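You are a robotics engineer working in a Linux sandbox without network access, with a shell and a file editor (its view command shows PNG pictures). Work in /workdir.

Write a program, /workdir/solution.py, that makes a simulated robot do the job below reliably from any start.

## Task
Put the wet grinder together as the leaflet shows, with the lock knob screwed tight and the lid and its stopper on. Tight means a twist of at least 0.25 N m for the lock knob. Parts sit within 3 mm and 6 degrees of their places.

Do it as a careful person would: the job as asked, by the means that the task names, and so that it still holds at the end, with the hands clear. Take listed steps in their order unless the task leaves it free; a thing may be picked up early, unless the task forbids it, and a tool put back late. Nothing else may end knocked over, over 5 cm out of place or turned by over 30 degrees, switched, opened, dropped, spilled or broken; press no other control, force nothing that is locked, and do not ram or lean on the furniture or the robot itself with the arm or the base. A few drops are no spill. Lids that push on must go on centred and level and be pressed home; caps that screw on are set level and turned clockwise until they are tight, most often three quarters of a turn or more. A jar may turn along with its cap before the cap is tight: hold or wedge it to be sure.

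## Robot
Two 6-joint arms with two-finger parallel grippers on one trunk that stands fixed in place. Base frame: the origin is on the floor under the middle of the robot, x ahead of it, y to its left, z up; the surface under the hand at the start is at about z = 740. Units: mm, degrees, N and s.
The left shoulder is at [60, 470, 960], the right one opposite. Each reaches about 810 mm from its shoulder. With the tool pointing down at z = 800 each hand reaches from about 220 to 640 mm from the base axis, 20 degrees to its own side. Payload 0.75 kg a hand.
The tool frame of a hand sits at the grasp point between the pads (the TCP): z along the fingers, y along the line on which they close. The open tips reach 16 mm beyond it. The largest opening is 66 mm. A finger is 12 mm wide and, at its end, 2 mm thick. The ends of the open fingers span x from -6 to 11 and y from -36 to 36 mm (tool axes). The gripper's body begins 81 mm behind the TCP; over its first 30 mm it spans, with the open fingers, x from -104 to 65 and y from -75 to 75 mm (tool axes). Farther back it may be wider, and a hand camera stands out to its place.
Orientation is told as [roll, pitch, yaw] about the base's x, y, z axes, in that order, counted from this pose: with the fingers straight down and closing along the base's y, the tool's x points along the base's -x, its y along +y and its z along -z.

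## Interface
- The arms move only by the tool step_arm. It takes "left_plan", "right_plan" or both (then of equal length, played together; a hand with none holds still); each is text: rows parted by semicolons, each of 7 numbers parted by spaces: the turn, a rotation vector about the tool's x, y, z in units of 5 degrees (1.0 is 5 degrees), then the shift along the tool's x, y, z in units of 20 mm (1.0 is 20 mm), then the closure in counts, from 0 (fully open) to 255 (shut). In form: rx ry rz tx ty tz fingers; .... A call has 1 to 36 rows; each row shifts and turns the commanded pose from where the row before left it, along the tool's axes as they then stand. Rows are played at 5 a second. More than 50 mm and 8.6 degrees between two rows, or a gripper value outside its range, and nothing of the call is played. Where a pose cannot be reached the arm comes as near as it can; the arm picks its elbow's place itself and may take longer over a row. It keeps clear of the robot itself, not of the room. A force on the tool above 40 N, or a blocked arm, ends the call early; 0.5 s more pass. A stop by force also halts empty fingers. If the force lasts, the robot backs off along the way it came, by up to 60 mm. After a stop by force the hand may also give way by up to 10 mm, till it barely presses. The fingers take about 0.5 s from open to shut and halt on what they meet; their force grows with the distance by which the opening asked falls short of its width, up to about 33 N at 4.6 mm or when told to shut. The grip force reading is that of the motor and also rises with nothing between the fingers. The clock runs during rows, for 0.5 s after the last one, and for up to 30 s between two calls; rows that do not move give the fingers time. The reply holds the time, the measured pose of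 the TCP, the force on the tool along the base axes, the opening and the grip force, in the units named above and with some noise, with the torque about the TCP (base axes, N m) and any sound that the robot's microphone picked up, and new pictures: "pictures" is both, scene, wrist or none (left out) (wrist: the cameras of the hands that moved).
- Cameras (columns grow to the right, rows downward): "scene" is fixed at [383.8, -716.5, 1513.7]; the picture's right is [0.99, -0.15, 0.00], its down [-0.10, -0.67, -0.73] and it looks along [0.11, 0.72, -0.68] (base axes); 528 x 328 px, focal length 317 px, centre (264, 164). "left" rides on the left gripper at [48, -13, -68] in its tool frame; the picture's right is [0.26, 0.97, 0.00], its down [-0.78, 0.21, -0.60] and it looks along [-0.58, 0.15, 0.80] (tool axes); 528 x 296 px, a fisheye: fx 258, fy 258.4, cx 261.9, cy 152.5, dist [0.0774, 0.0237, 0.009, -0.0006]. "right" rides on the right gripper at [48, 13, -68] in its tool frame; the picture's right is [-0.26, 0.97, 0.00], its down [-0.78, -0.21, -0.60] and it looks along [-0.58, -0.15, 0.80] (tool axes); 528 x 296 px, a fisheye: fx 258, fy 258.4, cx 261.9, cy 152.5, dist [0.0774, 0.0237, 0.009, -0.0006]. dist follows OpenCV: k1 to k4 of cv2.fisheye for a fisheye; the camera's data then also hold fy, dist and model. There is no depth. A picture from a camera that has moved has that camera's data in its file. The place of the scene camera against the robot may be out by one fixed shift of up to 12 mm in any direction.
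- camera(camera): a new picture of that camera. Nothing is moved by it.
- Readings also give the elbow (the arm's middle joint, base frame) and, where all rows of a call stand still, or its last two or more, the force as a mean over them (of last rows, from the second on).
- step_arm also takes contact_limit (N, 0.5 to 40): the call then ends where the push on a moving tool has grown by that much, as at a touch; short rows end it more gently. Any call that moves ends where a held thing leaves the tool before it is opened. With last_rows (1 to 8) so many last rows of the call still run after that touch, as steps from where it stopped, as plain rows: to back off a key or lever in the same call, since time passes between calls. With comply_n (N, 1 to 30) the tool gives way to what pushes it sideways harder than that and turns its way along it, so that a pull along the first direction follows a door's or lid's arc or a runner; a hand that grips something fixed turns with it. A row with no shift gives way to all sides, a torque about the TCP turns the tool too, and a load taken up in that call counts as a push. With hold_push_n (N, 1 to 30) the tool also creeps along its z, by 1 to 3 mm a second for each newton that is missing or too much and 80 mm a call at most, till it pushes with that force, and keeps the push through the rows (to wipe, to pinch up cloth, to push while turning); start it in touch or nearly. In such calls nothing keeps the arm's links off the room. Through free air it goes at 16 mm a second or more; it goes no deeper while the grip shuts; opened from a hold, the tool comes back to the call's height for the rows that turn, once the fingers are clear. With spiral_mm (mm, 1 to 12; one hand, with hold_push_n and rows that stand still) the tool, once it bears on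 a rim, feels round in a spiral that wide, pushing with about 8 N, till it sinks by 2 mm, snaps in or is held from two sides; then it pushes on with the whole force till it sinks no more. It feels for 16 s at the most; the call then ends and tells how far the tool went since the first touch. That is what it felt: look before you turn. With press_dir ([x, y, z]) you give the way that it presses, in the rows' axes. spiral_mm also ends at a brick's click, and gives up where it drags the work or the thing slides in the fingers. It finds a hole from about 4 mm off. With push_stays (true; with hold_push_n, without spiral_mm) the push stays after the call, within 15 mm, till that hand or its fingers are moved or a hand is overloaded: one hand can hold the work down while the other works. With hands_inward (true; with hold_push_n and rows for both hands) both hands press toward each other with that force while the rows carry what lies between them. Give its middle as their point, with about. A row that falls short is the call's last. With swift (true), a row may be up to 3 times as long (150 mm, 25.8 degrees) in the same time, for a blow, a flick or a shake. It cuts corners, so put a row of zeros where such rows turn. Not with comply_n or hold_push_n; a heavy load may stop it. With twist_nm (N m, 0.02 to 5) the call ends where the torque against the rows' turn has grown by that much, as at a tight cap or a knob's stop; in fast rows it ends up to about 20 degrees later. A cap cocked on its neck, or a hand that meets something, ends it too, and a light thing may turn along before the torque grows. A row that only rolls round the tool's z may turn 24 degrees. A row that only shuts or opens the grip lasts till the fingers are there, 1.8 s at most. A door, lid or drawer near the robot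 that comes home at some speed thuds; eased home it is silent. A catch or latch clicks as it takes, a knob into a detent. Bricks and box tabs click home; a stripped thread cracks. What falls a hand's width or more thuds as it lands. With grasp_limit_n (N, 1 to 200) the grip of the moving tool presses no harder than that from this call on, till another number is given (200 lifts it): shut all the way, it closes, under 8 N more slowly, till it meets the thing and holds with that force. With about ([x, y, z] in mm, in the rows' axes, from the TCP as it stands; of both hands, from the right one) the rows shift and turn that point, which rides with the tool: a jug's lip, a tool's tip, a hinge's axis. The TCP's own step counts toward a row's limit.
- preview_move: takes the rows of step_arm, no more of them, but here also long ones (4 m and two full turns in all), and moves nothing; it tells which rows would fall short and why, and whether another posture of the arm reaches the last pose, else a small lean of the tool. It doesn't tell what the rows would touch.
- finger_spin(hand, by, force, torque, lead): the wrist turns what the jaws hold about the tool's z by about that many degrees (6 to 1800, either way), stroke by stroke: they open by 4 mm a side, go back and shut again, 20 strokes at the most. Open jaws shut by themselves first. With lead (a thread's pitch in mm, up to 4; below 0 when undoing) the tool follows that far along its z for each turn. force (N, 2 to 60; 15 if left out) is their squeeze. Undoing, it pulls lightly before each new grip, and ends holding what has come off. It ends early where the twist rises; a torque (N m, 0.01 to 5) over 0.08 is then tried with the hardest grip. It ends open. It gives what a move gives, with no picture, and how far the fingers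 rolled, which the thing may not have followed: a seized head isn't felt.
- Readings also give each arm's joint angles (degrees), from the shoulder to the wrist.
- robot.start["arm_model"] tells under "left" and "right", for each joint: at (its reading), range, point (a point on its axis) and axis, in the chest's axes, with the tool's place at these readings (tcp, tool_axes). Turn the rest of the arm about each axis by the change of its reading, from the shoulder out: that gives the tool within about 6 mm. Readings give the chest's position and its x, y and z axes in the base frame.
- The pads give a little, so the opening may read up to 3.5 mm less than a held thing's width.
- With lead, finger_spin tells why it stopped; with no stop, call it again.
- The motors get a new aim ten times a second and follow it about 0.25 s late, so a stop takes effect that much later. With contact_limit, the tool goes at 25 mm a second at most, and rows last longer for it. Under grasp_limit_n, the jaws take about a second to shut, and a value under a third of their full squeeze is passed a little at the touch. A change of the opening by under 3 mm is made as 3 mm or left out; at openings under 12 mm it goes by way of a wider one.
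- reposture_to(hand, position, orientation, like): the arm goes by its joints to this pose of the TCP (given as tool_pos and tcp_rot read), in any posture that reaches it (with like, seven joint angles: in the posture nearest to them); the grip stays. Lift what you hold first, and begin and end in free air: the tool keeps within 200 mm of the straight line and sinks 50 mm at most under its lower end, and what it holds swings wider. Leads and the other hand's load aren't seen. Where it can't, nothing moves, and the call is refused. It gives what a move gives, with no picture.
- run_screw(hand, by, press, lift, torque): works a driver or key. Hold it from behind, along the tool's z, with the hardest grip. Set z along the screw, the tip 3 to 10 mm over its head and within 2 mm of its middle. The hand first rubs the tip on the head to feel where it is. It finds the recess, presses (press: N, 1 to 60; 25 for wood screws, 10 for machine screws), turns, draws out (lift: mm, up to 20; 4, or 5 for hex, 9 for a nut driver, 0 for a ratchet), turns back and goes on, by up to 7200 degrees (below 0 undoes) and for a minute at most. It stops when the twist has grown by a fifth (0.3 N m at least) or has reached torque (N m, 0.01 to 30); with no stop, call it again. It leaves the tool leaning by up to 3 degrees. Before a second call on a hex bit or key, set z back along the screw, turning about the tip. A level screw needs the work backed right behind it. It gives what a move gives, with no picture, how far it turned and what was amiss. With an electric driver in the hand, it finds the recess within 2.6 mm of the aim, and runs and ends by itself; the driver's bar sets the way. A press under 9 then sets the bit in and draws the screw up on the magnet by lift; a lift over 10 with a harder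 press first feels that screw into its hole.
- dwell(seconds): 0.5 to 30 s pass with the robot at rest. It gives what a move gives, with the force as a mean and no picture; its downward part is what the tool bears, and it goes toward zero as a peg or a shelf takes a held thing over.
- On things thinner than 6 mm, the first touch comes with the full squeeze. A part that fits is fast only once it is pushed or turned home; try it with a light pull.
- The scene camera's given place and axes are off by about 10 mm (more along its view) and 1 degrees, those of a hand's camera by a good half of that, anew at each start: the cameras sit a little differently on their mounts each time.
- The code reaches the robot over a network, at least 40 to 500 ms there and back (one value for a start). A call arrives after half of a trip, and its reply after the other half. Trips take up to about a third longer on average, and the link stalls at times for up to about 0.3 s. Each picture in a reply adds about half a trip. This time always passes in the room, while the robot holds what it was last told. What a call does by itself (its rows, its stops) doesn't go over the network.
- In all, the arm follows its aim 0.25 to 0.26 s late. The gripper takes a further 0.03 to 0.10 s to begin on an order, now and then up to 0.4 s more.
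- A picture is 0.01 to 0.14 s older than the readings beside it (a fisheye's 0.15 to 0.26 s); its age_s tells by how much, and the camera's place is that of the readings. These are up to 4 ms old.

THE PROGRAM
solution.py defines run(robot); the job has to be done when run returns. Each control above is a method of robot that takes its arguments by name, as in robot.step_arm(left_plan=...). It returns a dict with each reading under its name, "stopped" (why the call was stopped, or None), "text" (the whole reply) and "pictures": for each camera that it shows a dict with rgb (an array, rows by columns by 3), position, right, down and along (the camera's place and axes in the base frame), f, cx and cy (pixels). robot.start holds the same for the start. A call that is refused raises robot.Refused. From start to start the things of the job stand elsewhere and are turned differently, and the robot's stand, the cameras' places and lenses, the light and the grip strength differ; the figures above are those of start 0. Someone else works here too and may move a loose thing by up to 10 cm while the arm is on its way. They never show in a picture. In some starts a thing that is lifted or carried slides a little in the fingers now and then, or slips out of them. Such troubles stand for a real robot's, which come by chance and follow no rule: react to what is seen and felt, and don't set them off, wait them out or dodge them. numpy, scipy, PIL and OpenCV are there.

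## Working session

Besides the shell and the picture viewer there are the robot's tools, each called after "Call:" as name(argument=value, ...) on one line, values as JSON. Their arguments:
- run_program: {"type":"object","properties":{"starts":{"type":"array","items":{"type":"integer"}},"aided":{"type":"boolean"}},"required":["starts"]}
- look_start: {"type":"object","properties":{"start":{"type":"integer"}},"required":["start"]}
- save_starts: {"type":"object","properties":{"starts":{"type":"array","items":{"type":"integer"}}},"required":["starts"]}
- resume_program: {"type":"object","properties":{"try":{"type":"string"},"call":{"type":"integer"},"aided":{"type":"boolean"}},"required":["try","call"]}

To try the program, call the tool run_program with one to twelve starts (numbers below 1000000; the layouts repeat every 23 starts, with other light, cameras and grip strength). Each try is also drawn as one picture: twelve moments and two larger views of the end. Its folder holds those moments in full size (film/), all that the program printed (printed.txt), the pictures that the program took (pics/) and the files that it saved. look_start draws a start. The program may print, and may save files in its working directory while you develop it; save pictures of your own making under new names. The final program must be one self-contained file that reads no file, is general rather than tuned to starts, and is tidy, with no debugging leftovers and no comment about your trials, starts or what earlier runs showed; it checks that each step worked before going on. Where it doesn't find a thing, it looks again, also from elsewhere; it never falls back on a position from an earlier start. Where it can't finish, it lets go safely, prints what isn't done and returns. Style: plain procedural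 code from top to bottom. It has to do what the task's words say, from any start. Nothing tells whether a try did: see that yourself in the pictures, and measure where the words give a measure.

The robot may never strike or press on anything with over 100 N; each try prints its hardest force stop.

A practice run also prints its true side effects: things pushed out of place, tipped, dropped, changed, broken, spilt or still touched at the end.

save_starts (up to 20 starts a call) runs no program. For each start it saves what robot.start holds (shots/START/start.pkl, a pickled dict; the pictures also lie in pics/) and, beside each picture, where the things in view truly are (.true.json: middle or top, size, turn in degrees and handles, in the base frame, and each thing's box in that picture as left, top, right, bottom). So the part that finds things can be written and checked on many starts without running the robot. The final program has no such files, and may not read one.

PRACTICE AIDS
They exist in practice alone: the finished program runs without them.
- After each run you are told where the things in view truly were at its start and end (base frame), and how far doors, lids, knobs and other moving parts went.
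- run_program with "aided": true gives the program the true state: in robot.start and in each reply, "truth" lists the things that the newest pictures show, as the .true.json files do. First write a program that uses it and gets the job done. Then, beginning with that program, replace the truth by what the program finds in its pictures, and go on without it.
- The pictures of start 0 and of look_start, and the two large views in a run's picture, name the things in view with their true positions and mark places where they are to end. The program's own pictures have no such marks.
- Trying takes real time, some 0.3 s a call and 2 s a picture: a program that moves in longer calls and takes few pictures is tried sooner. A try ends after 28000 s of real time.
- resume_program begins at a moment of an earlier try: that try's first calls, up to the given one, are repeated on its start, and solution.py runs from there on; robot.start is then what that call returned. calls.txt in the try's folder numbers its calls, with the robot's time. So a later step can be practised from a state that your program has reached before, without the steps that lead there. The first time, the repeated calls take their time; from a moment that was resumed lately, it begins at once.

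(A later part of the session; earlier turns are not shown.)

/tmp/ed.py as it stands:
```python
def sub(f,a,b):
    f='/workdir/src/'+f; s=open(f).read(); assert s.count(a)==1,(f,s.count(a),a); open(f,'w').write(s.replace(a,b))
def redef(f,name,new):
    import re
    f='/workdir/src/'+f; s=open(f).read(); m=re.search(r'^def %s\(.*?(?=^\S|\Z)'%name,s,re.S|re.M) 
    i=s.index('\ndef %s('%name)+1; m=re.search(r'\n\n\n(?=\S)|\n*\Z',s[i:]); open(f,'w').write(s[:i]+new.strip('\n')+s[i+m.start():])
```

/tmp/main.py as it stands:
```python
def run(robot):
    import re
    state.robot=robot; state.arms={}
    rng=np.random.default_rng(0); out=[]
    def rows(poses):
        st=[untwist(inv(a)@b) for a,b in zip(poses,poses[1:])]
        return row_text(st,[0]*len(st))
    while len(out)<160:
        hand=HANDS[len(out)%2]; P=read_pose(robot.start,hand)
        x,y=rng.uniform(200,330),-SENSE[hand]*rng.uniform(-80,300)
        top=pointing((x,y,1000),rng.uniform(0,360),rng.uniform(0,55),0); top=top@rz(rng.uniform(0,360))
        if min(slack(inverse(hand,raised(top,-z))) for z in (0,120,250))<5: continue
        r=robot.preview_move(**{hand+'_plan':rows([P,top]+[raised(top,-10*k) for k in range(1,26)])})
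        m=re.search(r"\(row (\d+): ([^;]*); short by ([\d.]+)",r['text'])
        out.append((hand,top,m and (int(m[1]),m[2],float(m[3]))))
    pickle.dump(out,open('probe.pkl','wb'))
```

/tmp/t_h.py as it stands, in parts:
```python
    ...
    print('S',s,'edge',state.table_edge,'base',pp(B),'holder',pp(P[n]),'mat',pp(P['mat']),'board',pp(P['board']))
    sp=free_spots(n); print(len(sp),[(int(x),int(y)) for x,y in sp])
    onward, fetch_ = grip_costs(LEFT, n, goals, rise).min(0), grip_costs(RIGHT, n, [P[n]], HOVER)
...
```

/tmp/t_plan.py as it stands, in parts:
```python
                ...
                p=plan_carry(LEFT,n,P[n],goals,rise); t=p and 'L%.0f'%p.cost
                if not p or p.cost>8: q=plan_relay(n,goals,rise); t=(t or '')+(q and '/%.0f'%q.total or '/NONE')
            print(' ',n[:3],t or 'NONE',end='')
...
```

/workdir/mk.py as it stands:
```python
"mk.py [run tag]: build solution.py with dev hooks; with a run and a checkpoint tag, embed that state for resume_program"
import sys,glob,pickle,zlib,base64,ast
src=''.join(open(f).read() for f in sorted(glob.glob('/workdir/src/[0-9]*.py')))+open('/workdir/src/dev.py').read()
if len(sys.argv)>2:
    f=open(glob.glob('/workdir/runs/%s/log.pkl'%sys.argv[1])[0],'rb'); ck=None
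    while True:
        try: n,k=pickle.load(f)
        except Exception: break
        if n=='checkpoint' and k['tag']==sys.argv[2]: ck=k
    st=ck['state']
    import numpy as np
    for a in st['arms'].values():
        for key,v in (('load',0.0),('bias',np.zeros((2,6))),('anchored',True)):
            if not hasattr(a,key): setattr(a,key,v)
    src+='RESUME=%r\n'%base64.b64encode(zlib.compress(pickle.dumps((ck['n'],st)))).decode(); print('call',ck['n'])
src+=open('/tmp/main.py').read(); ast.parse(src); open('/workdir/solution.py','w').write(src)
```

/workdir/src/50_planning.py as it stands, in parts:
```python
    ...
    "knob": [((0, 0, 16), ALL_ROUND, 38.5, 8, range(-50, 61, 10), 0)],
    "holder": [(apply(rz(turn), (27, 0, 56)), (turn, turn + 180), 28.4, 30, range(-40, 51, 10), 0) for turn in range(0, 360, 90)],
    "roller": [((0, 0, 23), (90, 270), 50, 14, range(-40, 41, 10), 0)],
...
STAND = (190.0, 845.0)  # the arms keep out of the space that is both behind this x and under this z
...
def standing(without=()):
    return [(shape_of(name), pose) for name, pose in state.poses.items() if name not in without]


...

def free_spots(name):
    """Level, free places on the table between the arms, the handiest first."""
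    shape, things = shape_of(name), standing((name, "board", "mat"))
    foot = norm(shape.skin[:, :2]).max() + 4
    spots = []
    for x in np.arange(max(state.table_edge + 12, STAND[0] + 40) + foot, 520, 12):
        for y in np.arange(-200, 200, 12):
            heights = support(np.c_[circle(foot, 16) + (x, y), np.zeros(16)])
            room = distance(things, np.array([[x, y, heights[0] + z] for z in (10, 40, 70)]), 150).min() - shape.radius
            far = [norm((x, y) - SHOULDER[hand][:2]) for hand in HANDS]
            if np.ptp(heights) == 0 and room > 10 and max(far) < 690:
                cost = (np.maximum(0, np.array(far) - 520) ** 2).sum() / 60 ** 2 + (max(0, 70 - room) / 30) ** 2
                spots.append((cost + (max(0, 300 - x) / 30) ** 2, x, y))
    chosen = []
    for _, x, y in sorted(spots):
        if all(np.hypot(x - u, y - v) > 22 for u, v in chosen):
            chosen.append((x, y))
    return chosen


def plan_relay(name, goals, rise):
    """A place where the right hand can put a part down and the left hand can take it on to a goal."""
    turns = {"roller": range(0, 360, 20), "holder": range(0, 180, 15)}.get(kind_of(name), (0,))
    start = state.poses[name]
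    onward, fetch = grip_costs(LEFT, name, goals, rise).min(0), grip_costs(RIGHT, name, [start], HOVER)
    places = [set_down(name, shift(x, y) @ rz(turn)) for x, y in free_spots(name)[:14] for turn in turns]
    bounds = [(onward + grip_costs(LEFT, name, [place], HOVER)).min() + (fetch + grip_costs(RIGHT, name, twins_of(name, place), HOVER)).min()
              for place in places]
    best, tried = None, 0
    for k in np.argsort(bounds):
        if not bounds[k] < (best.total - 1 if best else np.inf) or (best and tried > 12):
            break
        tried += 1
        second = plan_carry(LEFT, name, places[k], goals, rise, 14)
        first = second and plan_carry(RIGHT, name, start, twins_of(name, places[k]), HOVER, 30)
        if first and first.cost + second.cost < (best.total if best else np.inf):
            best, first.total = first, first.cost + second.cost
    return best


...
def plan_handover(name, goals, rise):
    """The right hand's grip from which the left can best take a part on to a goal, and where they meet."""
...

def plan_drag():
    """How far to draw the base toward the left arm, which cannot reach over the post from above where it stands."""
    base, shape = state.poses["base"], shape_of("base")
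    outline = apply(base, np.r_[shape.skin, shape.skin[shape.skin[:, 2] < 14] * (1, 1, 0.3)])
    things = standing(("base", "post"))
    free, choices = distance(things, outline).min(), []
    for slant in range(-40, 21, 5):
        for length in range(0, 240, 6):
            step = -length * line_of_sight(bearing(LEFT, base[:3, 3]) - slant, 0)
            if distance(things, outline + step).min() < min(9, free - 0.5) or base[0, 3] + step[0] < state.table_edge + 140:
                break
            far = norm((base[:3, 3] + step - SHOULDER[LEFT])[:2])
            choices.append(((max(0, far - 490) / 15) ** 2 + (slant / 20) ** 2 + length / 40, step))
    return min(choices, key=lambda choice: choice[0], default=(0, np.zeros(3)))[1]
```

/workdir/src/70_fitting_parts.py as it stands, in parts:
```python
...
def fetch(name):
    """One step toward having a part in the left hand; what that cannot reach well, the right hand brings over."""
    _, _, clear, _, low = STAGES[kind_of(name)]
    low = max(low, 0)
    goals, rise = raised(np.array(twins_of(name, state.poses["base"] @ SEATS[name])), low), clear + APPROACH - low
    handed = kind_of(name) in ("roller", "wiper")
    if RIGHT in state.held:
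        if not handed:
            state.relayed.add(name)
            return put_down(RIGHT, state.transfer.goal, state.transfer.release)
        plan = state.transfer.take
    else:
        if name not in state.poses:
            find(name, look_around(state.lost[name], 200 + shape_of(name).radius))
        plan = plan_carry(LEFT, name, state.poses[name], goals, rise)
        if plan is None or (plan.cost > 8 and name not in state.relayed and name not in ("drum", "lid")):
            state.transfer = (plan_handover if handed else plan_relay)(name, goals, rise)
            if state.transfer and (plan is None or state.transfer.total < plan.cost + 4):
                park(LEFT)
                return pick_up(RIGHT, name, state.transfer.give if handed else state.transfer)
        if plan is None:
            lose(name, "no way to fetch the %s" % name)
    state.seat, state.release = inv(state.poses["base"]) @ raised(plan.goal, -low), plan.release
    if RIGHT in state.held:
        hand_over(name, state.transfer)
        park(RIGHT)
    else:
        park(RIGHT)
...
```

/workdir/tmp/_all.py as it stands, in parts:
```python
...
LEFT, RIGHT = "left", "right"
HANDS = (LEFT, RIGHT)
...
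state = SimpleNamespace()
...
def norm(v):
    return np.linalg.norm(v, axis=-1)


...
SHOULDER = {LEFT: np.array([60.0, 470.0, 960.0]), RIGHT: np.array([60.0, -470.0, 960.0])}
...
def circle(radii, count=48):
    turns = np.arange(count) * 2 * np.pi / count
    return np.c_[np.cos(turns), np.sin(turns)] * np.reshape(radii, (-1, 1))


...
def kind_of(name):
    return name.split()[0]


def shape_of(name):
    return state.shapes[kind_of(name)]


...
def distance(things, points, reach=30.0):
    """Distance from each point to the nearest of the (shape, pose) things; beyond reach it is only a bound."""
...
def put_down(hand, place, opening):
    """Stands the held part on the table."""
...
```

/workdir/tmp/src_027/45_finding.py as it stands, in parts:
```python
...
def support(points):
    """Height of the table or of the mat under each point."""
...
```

```bash
cd /workdir; python3 - <<'EOF'
exec(open('/tmp/ed.py').read())
f='50_planning.py'
sub(f,'28.4, 30, range(-40, 51, 10), 0)','28.4, 30, range(-40, 71, 10), 0)')
redef(f,'free_spots','''def free_spots(name):
    """Level, free places on the table between the arms, the handiest first."""
    things, foot = standing((name, "board", "mat")), norm(shape_of(name).skin[:, :2]).max() + 4
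    spots = []
    for x, y in product(np.arange(max(state.table_edge + 12, STAND[0] + 40) + foot, 560, 12), range(-200, 200, 6)):
        heights = support(np.c_[circle(foot, 16) + (x, y), np.zeros(16)])
        far = np.array([norm((x, y) - SHOULDER[hand][:2]) for hand in HANDS])
        if np.ptp(heights) == 0 and far.max() < 700:
            free = distance(things, np.array([[x, y, heights[0] + z] for z in (10, 40, 70)]), 150).min() - foot
            cost = (np.maximum(0, far - 520) ** 2).sum() / 60 ** 2 + (max(0, 75 - free) / 30) ** 2 + (max(0, 300 - x) / 30) ** 2
            if free > 10:
                spots.append((cost, x, y))
    chosen = []
    for _, x, y in sorted(spots):
        if all(np.hypot(x - u, y - v) > 22 for u, v in chosen):
            chosen.append((x, y))
    return chosen
''')
EOF
OMP_NUM_THREADS=1 python3 /tmp/t_h.py 6 21 8; cat src/45_finding.py
```

```text
S 6 edge 180.0 base [426.97 137.38 738.57  91.52   0.08] holder [ 653.61 -139.13  739.34   69.39    0.06] mat [455.45 398.3  739.84   0.13   0.2 ] board [ 435.95 -256.03  738.6    12.03    0.56]
8 [(268, -2), (376, -56), (400, -56), (400, -140), (376, -146), (352, -158), (532, -32), (556, -20)]
onward [0.43 0.43 0.47 0.47 0.58] fetch [3.03 3.03 3.1  3.53 4.15]
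268 -2 [  5.1   0.7   4.4 150. ]
376 -56 [  5.4   1.    4.4 135. ]
400 -56 [  5.6   1.2   4.4 135. ]
400 -140 [  7.7   3.4   4.4 120. ]
relay (np.float64(6.137058559144067), array([268.55,  -2.  , 740.  , 135.  ,   0.  ])) 0.8419666290283203
handover (np.float64(5.854077732119887), array([ 380.,  -30., 1040.,   60.,   30.]), np.float64(40.000000000136595), np.float64(20.000000000314866)) 0.31633830070495605
S 21 edge 152.0 base [387.38  76.85 738.97  89.76   0.09] holder [ 602.08 -150.49  739.94   36.81    0.03] mat [429.78 338.32 739.87   2.01   0.22] board [ 393.42 -253.83  738.29    0.12    0.7 ]
0 []
onward [0.59 0.59 0.61 0.61 0.75] fetch [0.55 0.95 1.29 2.83 3.43]
relay None 0.5118734836578369
handover (np.float64(5.698436868731235), array([ 380.,  -30., 1040.,   60.,   30.]), np.float64(40.000000000136595), np.float64(20.000000000314866)) 0.26766395568847656
S 8 edge 240.0 base [457.24 169.08 740.2  176.7    0.13] holder [ 723.93 -149.43  740.37   73.22    0.4 ] mat [526.89 428.58 739.71  -1.19   0.06] board [ 492.17 -259.46  738.76   -0.39    0.53]
33 [(290, -44), (314, -44), (290, -20), (290, -68), (314, -20), (338, -44), (290, 4), (290, -92), (314, -68), (338, -20), (314, 4), (362, -44), (290, 28), (314, -92), (290, -116), (362, -20), (338, 4), (386, -38), (290, 52), (290, -140), (410, -32), (434, -38), (290, -164), (458, -44), (290, -188), (458, -20), (482, -50), (482, -26), (506, -56), (506, -32), (530, -44), (530, -20), (554, -20)]
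onward [0.35 0.35 0.54 0.54 0.68] fetch [12.95 14.27 14.59 17.11   inf]
290 -44 [25.1  0.7 24.5 45. ]
314 -44 [25.3  0.8 24.4 45. ]
290 -20 [25.   0.6 24.4 45. ]
290 -68 [25.3  0.7 24.5 60. ]
relay (np.float64(25.583550272690037), array([ 290.55,    4.  ,  740.  , -135.  ,    0.  ])) 0.778141975402832
handover (np.float64(15.173237462009501), array([ 380.,  -30., 1040.,  140.,   30.]), np.float64(50.00000000009616), np.float64(20.000000000314866)) 0.13187479972839355
# ---------------------------------------------------------------- finding things

STEP = 4.0
GRID = np.stack(np.meshgrid(np.arange(120, 900, STEP), np.arange(-620, 760, STEP), indexing="ij"), -1)
SIGNS = {  # colour, height at which it is sought, turns to try, how far off a guess may be, share of a clear find
    "board": ("mat", 6, range(-30, 31, 5), 6, 0.1), "mat": ("mat", 6, range(-15, 16, 3), 8, 0.1),
    "leaflet": ("cream", 12, range(-20, 21, 4), 12, 0.35), "base": ("red", 126, range(0, 90, 15), 10, 0.37),
    "drum": ("stone", 23, [0], 10, 0.45), "lid": ("red", 87, [0], 5, 0.33),
    "roller": ("stone", 40, range(0, 360, 30), 6, 0.37), "wiper": ("teal", 55, range(0, 360, 10), 6, 0.42),
    "holder": ("cream", 45, range(0, 90, 22), 6, 0.37), "plate": ("cream", 10, [0], 4, 0.48),
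    "stopper": ("red", 19, [0], 4, 0.45), "knob": ("black", 19, range(0, 60, 20), 4, 0.45),
    "ring": ("orange", 11, [0], 4, 0.45),
}
LYING = {"knob": [ry(44) @ rz(30)]}


def support(points):
    """Height of the table or of the mat under each point."""
    height = np.full(len(points), TABLE)
    for name in ("board", "mat"):
        if name in state.poses:
            local = apply(inv(state.poses[name]), points)[:, :2]
            height[(np.abs(local) < shape_of(name).points[:, :2].max(0)).all(1)] = MAT
    return height


def set_down(name, pose):
    """The pose shifted up or down till the part rests on the table or a mat."""
    skin = apply(pose, shape_of(name).skin)
    return shift(z=(support(skin) - skin[:, 2]).max()) @ pose


def votes(colour, height, views):
    """For each spot of the grid at this height: the share of the pictures that show the colour rather than the table."""
    points = np.dstack([GRID, np.full(GRID.shape[:2], TABLE + height)]).astype(np.float32)
    yes, seen = np.zeros(GRID.shape[:2], np.float32), np.zeros(GRID.shape[:2], np.float32)
    for view in views:
        smooth, pixels = cv2.GaussianBlur(view.rgb, (0, 0), 0.8), project(view, points)
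        suits = likeness(colour, view.hand, smooth)
        if colour == "stone":
            grain = np.abs(np.log((view.rgb[..., 1] + 20.0) / (cv2.GaussianBlur(view.rgb[..., 1], (0, 0), 2) + 20.0)))
            suits = suits * between(cv2.medianBlur(grain.astype(np.float32), 5), 0.035, 9, 0.03)
        against = sum(likeness(other, view.hand, smooth) for other in ("wood", "mat") if other != colour)
        weight = sample(view.clear, pixels) * np.minimum(1, 300 / norm(points - view.pose[:3, 3])) ** 2
        yes += weight * sample((suits - 0.5 * against).astype(np.float32), pixels)
        seen += weight
    return yes / (seen + 0.3)


def guesses(name, views, lying, count):
    """Likely poses: where the colour's votes match the part's cross-section."""
    colour, height, turns = SIGNS[kind_of(name)][:3]
    shape = shape_of(name)
    lying = shift(z=-apply(lying, shape.skin)[:, 2].min()) @ lying
    top = apply(lying, shape.skin)[:, 2].max()
    if angle(lying[:3, 2], UP) > 20:
        height, turns = 4 + top / 2, range(0, 360, 20)
    tally = votes(colour, height, views)
    others = standing((name, "board", "mat"))
    spots = np.c_[GRID.reshape(-1, 2), np.full(GRID.size // 2, TABLE + height)]
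    tally[(distance(others, spots).reshape(tally.shape) < 2) & (tally > 0)] = 0
    tally[GRID[..., 0] < state.table_edge] = -0.3
    if colour == "mat":
        tally[(GRID[..., 1] > 100) != (name == "mat")] = -0.3
    elif "leaflet" in state.poses:
        tally[apply(inv(state.poses["leaflet"]), spots)[:, 0].reshape(tally.shape) > -10] *= 0.3
    half = int((shape.radius + norm(shape.middle[:2]) + 20) / STEP)
    offsets = (np.stack(np.mgrid[-half:half + 1, -half:half + 1], -1) * STEP).reshape(-1, 2)
    scores = []
    for turn in turns:
        away = np.min([local_distance(shape, apply(inv(rz(turn) @ lying), np.c_[offsets, np.full(len(offsets), z)]))
                       for z in (height - 8, height - 4, height)], 0).reshape(2 * half + 1, -1)
        platter = (norm(offsets).reshape(away.shape) < 78) & (name == "base")
        inside, halo = (away < 2) & ~platter, (away > 8) & (away < 20) | platter
        scores.append(cv2.filter2D(tally, -1, inside / inside.sum() - 0.8 * halo / halo.sum(), borderType=cv2.BORDER_REPLICATE))
    scores, places = np.array(scores), []
    while len(places) < count and scores.max() > 0.08:
        gap = norm(GRID - GRID.reshape(-1, 2)[scores.max(0).argmax()])
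        nearby = np.where(gap < 1.6 * norm(shape.middle[:2]) + 12, scores, -1)
        places.append([])
        while len(places[-1]) < 4 and nearby.max() > 0.5 * scores.max():
            k, i, j = np.unravel_index(nearby.argmax(), nearby.shape)
            places[-1].append(shift(*GRID[i, j], TABLE) @ rz(turns[k]) @ lying)
            nearby[np.abs(wrap(np.array(turns) - turns[k])) < 18] = -1
        scores[:, gap < 0.8 * shape.radius] = 0
    return places


def best_views(name, pose, views, count):
    """The nearest pictures that show a good part of a thing."""
    points = apply(pose, shape_of(name).skin[::9])
    worth = [sample(view.clear, project(view, points)).mean() / (norm(points - view.pose[:3, 3]).mean() + 50) for view in views]
    return [views[k] for k in np.argsort(worth)[::-1][:count] if worth[k] > 0]


def restings(name, pose):
    """The ways a part may rest at a place: level, or leaning on a mat's edge."""
    if name in ("board", "mat", "leaflet", "base"):
        return [pose]
    skin = apply(pose, shape_of(name).skin)
    raised = support(skin) > TABLE
    if raised.all() or not raised.any() or kind_of(name) in ("drum", "lid", "wiper"):
        return [set_down(name, pose)]
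    uphill = rz(heading(skin[raised].mean(0) - skin[~raised].mean(0)))
    steepest = min(45, 1000 / shape_of(name).radius)
    return [set_down(name, nudge(pose, skin.mean(0), np.r_[0, 0, 0, -tilt * uphill[:3, 1]])) for tilt in np.linspace(0, steepest, 4)]


def looseness(name, pose, reach):
    """How far a fit may go from a guess at a resting part."""
    edge = np.ptp(support(apply(pose, shape_of(name).skin))) > 0 and name not in ("board", "mat", "base")
    edge = edge or angle(pose[:3, 2], UP) > 5
    tilt = min(1.5 * reach, 300 / shape_of(name).radius) if edge else 0.4
    spin = 0 if len(SIGNS[kind_of(name)][2]) == 1 else min(2 * reach, 500 / shape_of(name).radius)
    return reach, reach, 2 if edge else 0.7, tilt, tilt, spin


def search(name, views):
    """The pose of a thing on the table that suits the pictures best, with the share of its edges found."""
    reach, clear = SIGNS[kind_of(name)][3:]
    places = [place for lying in [np.eye(4)] + LYING.get(kind_of(name), []) for place in guesses(name, views, lying, 3)]
    best = (np.eye(4), 0.0)
    for widening in (1, 2):
        for place in places:
            if best[1] < clear:
                near = best_views(name, place[0], views, 5)
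                results = [fit(name, pose, near, looseness(name, pose, widening * reach), rounds=2)
                           for guess in place for pose in restings(name, guess)]
                pose, share = max(results, key=lambda result: result[1])
                if share > 0.6 * best[1]:
                    best = max(best, refine(name, pose, best_views(name, pose, views, 9), reach / 2), key=lambda result: result[1])
    return best


def refine(name, pose, views, reach):
    """Fits a resting part again, also turned in the ways that look nearly the same."""
    pose, share = fit(name, pose, views, looseness(name, pose, reach))
    if name == "holder" and share < SIGNS[name][4]:
        pose = max((fit(name, pose @ rz(turn), views[:5], looseness(name, pose, 5)) for turn in (0, 22, 45, 68)), key=lambda result: result[1])[0]
    twin = {"holder": rz(90), "roller": rz(180), "wiper": shift(78) @ rz(180)}.get(kind_of(name))
    if twin is None:
        return pose, share
    return max((fit(name, pose @ turn, views, looseness(name, pose, 1.5), rounds=2) for turn in (np.eye(4), twin)), key=lambda result: result[1])


def table_edge(views):
    """How far ahead the table begins: where the wood's share rises most."""
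    wood = np.mean(votes("wood", 0, views)[:50] > 0.2, 1)
    return GRID[np.argmax(wood[4:] - wood[:-4]) + 2, 0, 0]
```

```bash
cd /workdir; python3 - <<'EOF'
exec(open('/tmp/ed.py').read())
f='50_planning.py'
sub(f,'''            best, first.total = first, first.cost + second.cost
''','''            best = SimpleNamespace(total=first.cost + second.cost, give=first, take=None)
''')
sub(f,'''def plan_drag():''','''def plan_transfer(name, goals, rise):
    """How the right hand can best bring a part over: by way of the table, or from hand to hand."""
    relay = None if kind_of(name) in ("roller", "wiper") else plan_relay(name, goals, rise)
    handover = plan_handover(name, goals, rise) if relay is None or name == "holder" else None
    return min(filter(None, (relay, handover)), key=lambda plan: plan.total, default=None)


def plan_drag():''')
f='70_fitting_parts.py'
sub(f,'''    handed = kind_of(name) in ("roller", "wiper")
    if RIGHT in state.held:
        if not handed:
            state.relayed.add(name)
            return put_down(RIGHT, state.transfer.goal, state.transfer.release)
        plan = state.transfer.take
''','''    if RIGHT in state.held:
        plan = state.transfer.take
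        if plan is None:
            state.relayed.add(name)
            return put_down(RIGHT, state.transfer.give.goal, state.transfer.give.release)
''')
sub(f,'''(plan_handover if handed else plan_relay)(name, goals, rise)''','plan_transfer(name, goals, rise)')
sub(f,'''state.transfer.give if handed else state.transfer)''','state.transfer.give)')
s=open('/tmp/t_plan.py').read()
s=s.replace("q=plan_relay(n,goals,rise); t=(t or '')+(q and '/%.0f'%q.total or '/NONE')","q=plan_transfer(n,goals,rise); t=(t or '')+(q and '/%s%.0f'%('h' if q.take else '',q.total) or '/NONE')")
open('/tmp/t_plan.py','w').write(s)
EOF
ls tmp/poses_*; cat /tmp/t_find.py; (OMP_NUM_THREADS=1 python3 /tmp/t_plan.py all 0 1 2 3 4 5 6 7 8 9 10 > /tmp/p1.txt 2>&1 &  OMP_NUM_THREADS=1 python3 /tmp/t_plan.py all 11 12 13 14 15 16 17 18 19 20 21 > /tmp/p2.txt 2>&1; wait); cat /tmp/p1.txt /tmp/p2.txt
```

```text
tmp/poses_0.pkl
tmp/poses_1.pkl
tmp/poses_10.pkl
tmp/poses_11.pkl
tmp/poses_12.pkl
tmp/poses_13.pkl
tmp/poses_14.pkl
tmp/poses_15.pkl
tmp/poses_16.pkl
tmp/poses_17.pkl
tmp/poses_18.pkl
tmp/poses_19.pkl
tmp/poses_2.pkl
tmp/poses_20.pkl
tmp/poses_21.pkl
tmp/poses_23.pkl
tmp/poses_3.pkl
tmp/poses_4.pkl
tmp/poses_5.pkl
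tmp/poses_6.pkl
tmp/poses_7.pkl
tmp/poses_8.pkl
tmp/poses_9.pkl
exec(open('/workdir/dv.py').read())
TN={'base':'grinder base','drum':'grinder drum','holder':'roller holder','roller':'stone roller','wiper':'batter wiper','plate':'pressure plate','ring':'buffer ring','lid':'grinder lid','stopper':'lid stopper','knob':'lock knob'}
for s in map(int,sys.argv[1:]):
    if glob.glob('runs/012_start%d'%s): V=session('012_start%d'%s)[1][:26]; balance_colours(V); state.poses={}
    else: V=sviews(s)
    T=truth(s); t0=time.time(); o=[]; state.table_edge=table_edge(V)
    for n in THINGS:
        P,q=search(n,V); note(n,turn_to_vents(P,V) if n=='base' else P)
        c=apply(P,shape_of(n).middle); e=''
        tt=T.get(TN.get(kind_of(n)))
        if tt:
            t=min(tt,key=lambda t:norm(np.array(t['centre'])[:2]-c[:2])); d=norm((c-t['centre'])[:2])
            dy=wrap(heading(P[:2,0])-t['yaw']+(180 if kind_of(n)=='roller' else 0),{'base':90,'holder':180,'roller':360,'wiper':360,'knob':60,'board':90}.get(kind_of(n),1))
            dt=angle(P[:3,2],UP)-t['tilt']*(kind_of(n)!='roller')
            e='%.0f/%.0f/%.0f!'%(d,dy,dt) if d>14 or abs(dy)>3 or abs(dt)>3 else ''
        if e or q<SIGNS[kind_of(n)][4] or n=='base': o.append('%s %.2f %s'%(n[:3],q,e))
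    print(s,'%.0fs'%(time.time()-t0),state.table_edge,'|'.join(o),flush=True)
    pickle.dump((state.poses,state.table_edge),open(f'tmp/poses_{s}.pkl','wb'))
S 0 d 580->496   dru 3  hol /5  rol 3  rol 3  wip 7  wip 7  pla /1  rin /8  kno /2  lid 1  sto /2 12s
S 1 d 593->499   dru 3  hol /h5  rol 3  rol 4  wip 7  wip 7  pla /4  rin /13  kno /2  lid 1  sto /1 11s
S 2 d 552->499   dru 3  hol /h5  rol 2  rol 4  wip 7  wip 8  pla /5  rin /2  kno /5  lid 1  sto /3 13s
S 3 d 563->498   dru 3  hol /h8  rol 3  rol 3  wip 7  wip 8  pla /4  rin /1  kno /1  lid 1  sto /1 9s
S 4 d 588->499   dru 3  hol /h7  rol 3  rol 3  wip 7  wip 8  pla /2  rin /7  kno /2  lid 1  sto /1 9s
S 5 d 583->493   dru 3  hol /4  rol 3  rol 3  wip 7  wip 8  pla /2  rin /2  kno /2  lid 2  sto /1 8s
S 6 d 555->495   dru 3  hol /h6  rol 3  rol 2  wip 7  wip 8  pla /1  rin /1  kno /3  lid 1  sto /1 11s
S 7 d 574->499   dru 3  hol /h5  rol 3  rol 3  wip 7  wip 8  pla /2  rin /3  kno /4  lid 1  sto /2 11s
S 8 d 588->498   dru 3  hol /h15  rol 4  rol 3  wip 7  wip 7  pla /1  rin /1  kno /6  lid 1  sto /1 9s
S 9 d 562->491   dru 3  hol /h7  rol 3  rol 3  wip 7  wip 8  pla /2  rin /1  kno /3  lid 1  sto /2 11s
S 10 d 563->491   dru 3  hol /3  rol 3  rol 4  wip 7  wip 8  pla /5  rin /7  kno /5  lid 2  sto /1 9s
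S 11 d 591->496   dru 3  hol /2  rol 3  rol 4  wip 7  wip 7  pla /5  rin /7  kno /4  lid 1  sto /2 10s
S 12 d 590->495   dru 3  hol /6  rol 3  rol 4  wip 7  wip 7  pla /4  rin /2  kno /6  lid 2  sto /2 12s
S 13 d 610->499   dru 3  hol /3  rol 3  rol 3  wip 7  wip 8  pla /9  rin /2  kno /5  lid 2  sto /2 11s
S 14 d 540->492   dru 3  hol /2  rol 3  rol 3  wip 7  wip 8  pla /3  rin /7  kno /4  lid 1  sto /1 9s
S 15 d 569->491   dru 3  hol /2  rol 3  rol 3  wip 7  wip 8  pla /12  rin /7  kno /11  lid 1  sto /1 10s
S 16 d 641->500   dru 3  hol /4  rol 2  rol 4  wip 8  wip 8  pla /6  rin /8  kno /9  lid 1  sto /4 14s
S 17 d 577->491   dru 3  hol /4  rol 4  rol 2  wip 8  wip 7  pla /2  rin /6  kno /2  lid 1  sto /1 9s
S 18 d 669->491   dru 3  hol /2  rol 3  rol 3  wip 7  wip 7  pla /7  rin /2  kno /6  lid 1  sto /2 13s
S 19 d 567->495   dru 3  hol /7  rol 2  rol 4  wip 7  wip 8  pla /1  rin /5  kno /2  lid 1  sto /1 10s
S 20 d 605->492   dru 3  hol /7  rol 3  rol 3  wip 7  wip 7  pla /1  rin /4  kno /3  lid 1  sto /1 10s
S 21 d 541->512   dru 3  hol /h6  rol 4  rol 3  wip 8  wip 8  pla /3  rin /4  kno /9  lid 1  sto /3 12s
```

```bash
cd /workdir; ls runs | tr '\n' ' '; (OMP_NUM_THREADS=1 python3 /tmp/t_find.py 0 1 2 3 4 5 6 7 8 9 10 > /tmp/p1.txt 2>&1 &  OMP_NUM_THREADS=1 python3 /tmp/t_find.py 11 12 13 14 15 16 17 18 19 20 21 > /tmp/p2.txt 2>&1; wait); cat /tmp/p1.txt /tmp/p2.txt
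```

```text
002_start1 004_start0 005_start0 006_start0 007_start0 007_start23 008_start0 009_start0 009_start1 010_start0 010_start1 010_start14 010_start15 010_start2 010_start21 010_start23 010_start3 010_start4 010_start5 010_start6 010_start8 011_start0 012_start10 012_start11 012_start12 012_start13 012_start16 012_start17 012_start18 012_start19 012_start20 012_start6 012_start7 012_start9 013_start0 013_start16 013_start18 014_start0 015_start0 016_start0 017_start0 018_start0 019_start0 020_start0 021_start0 022_start0 023_start0 024_start0 025_start0 026_start1 026_start2 026_start3 026_start4 027_start28 027_start29 027_start30 027_start31 027_start32 027_start33 028_start32 029_start0 0 33s 232.0 bas 0.53 
1 37s 240.0 bas 0.55 
2 37s 184.0 bas 0.54 
3 32s 240.0 bas 0.57 |rin 0.39 
4 32s 240.0 bas 0.54 
5 32s 236.0 bas 0.52 
6 46s 180.0 bas 0.48 |rol 0.33 
7 38s 244.0 bas 0.40 
8 35s 240.0 bas 0.55 |rin 0.31 
9 35s 236.0 bas 0.51 
10 33s 244.0 bas 0.48 
11 34s 236.0 bas 0.44 
12 40s 232.0 bas 0.49 
13 43s 240.0 bas 0.31 56/-1/0!
14 37s 240.0 bas 0.54 
15 35s 240.0 bas 0.55 |kno 0.55 6/13/1!
16 44s 240.0 bas 0.25 70/-1/0!
17 44s 236.0 bas 0.34 
18 43s 228.0 bas 0.35 92/-0/0!
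19 33s 236.0 bas 0.51 
20 33s 236.0 bas 0.42 
21 33s 152.0 bas 0.52 
```

```bash
cd /workdir; cp /tmp/fresh.py /tmp/main.py; python3 mk.py; rm -rf tmp/src_030; cp -r src tmp/src_030; tail -3 solution.py; ls shots; df -h . | tail -1
```

```text
    traced('draw_base',lambda r,s:'%s'%pp(state.poses['base']))
def run(robot):
    begin(Spy(robot)); tracing(); work()
0
1
10
11
12
13
14
15
16
17
18
19
2
20
21
22
23
24
25
26
27
28
29
3
30
31
4
5
6
7
8
9
/dev/vda        252G  4.0G   78G   5% /
```

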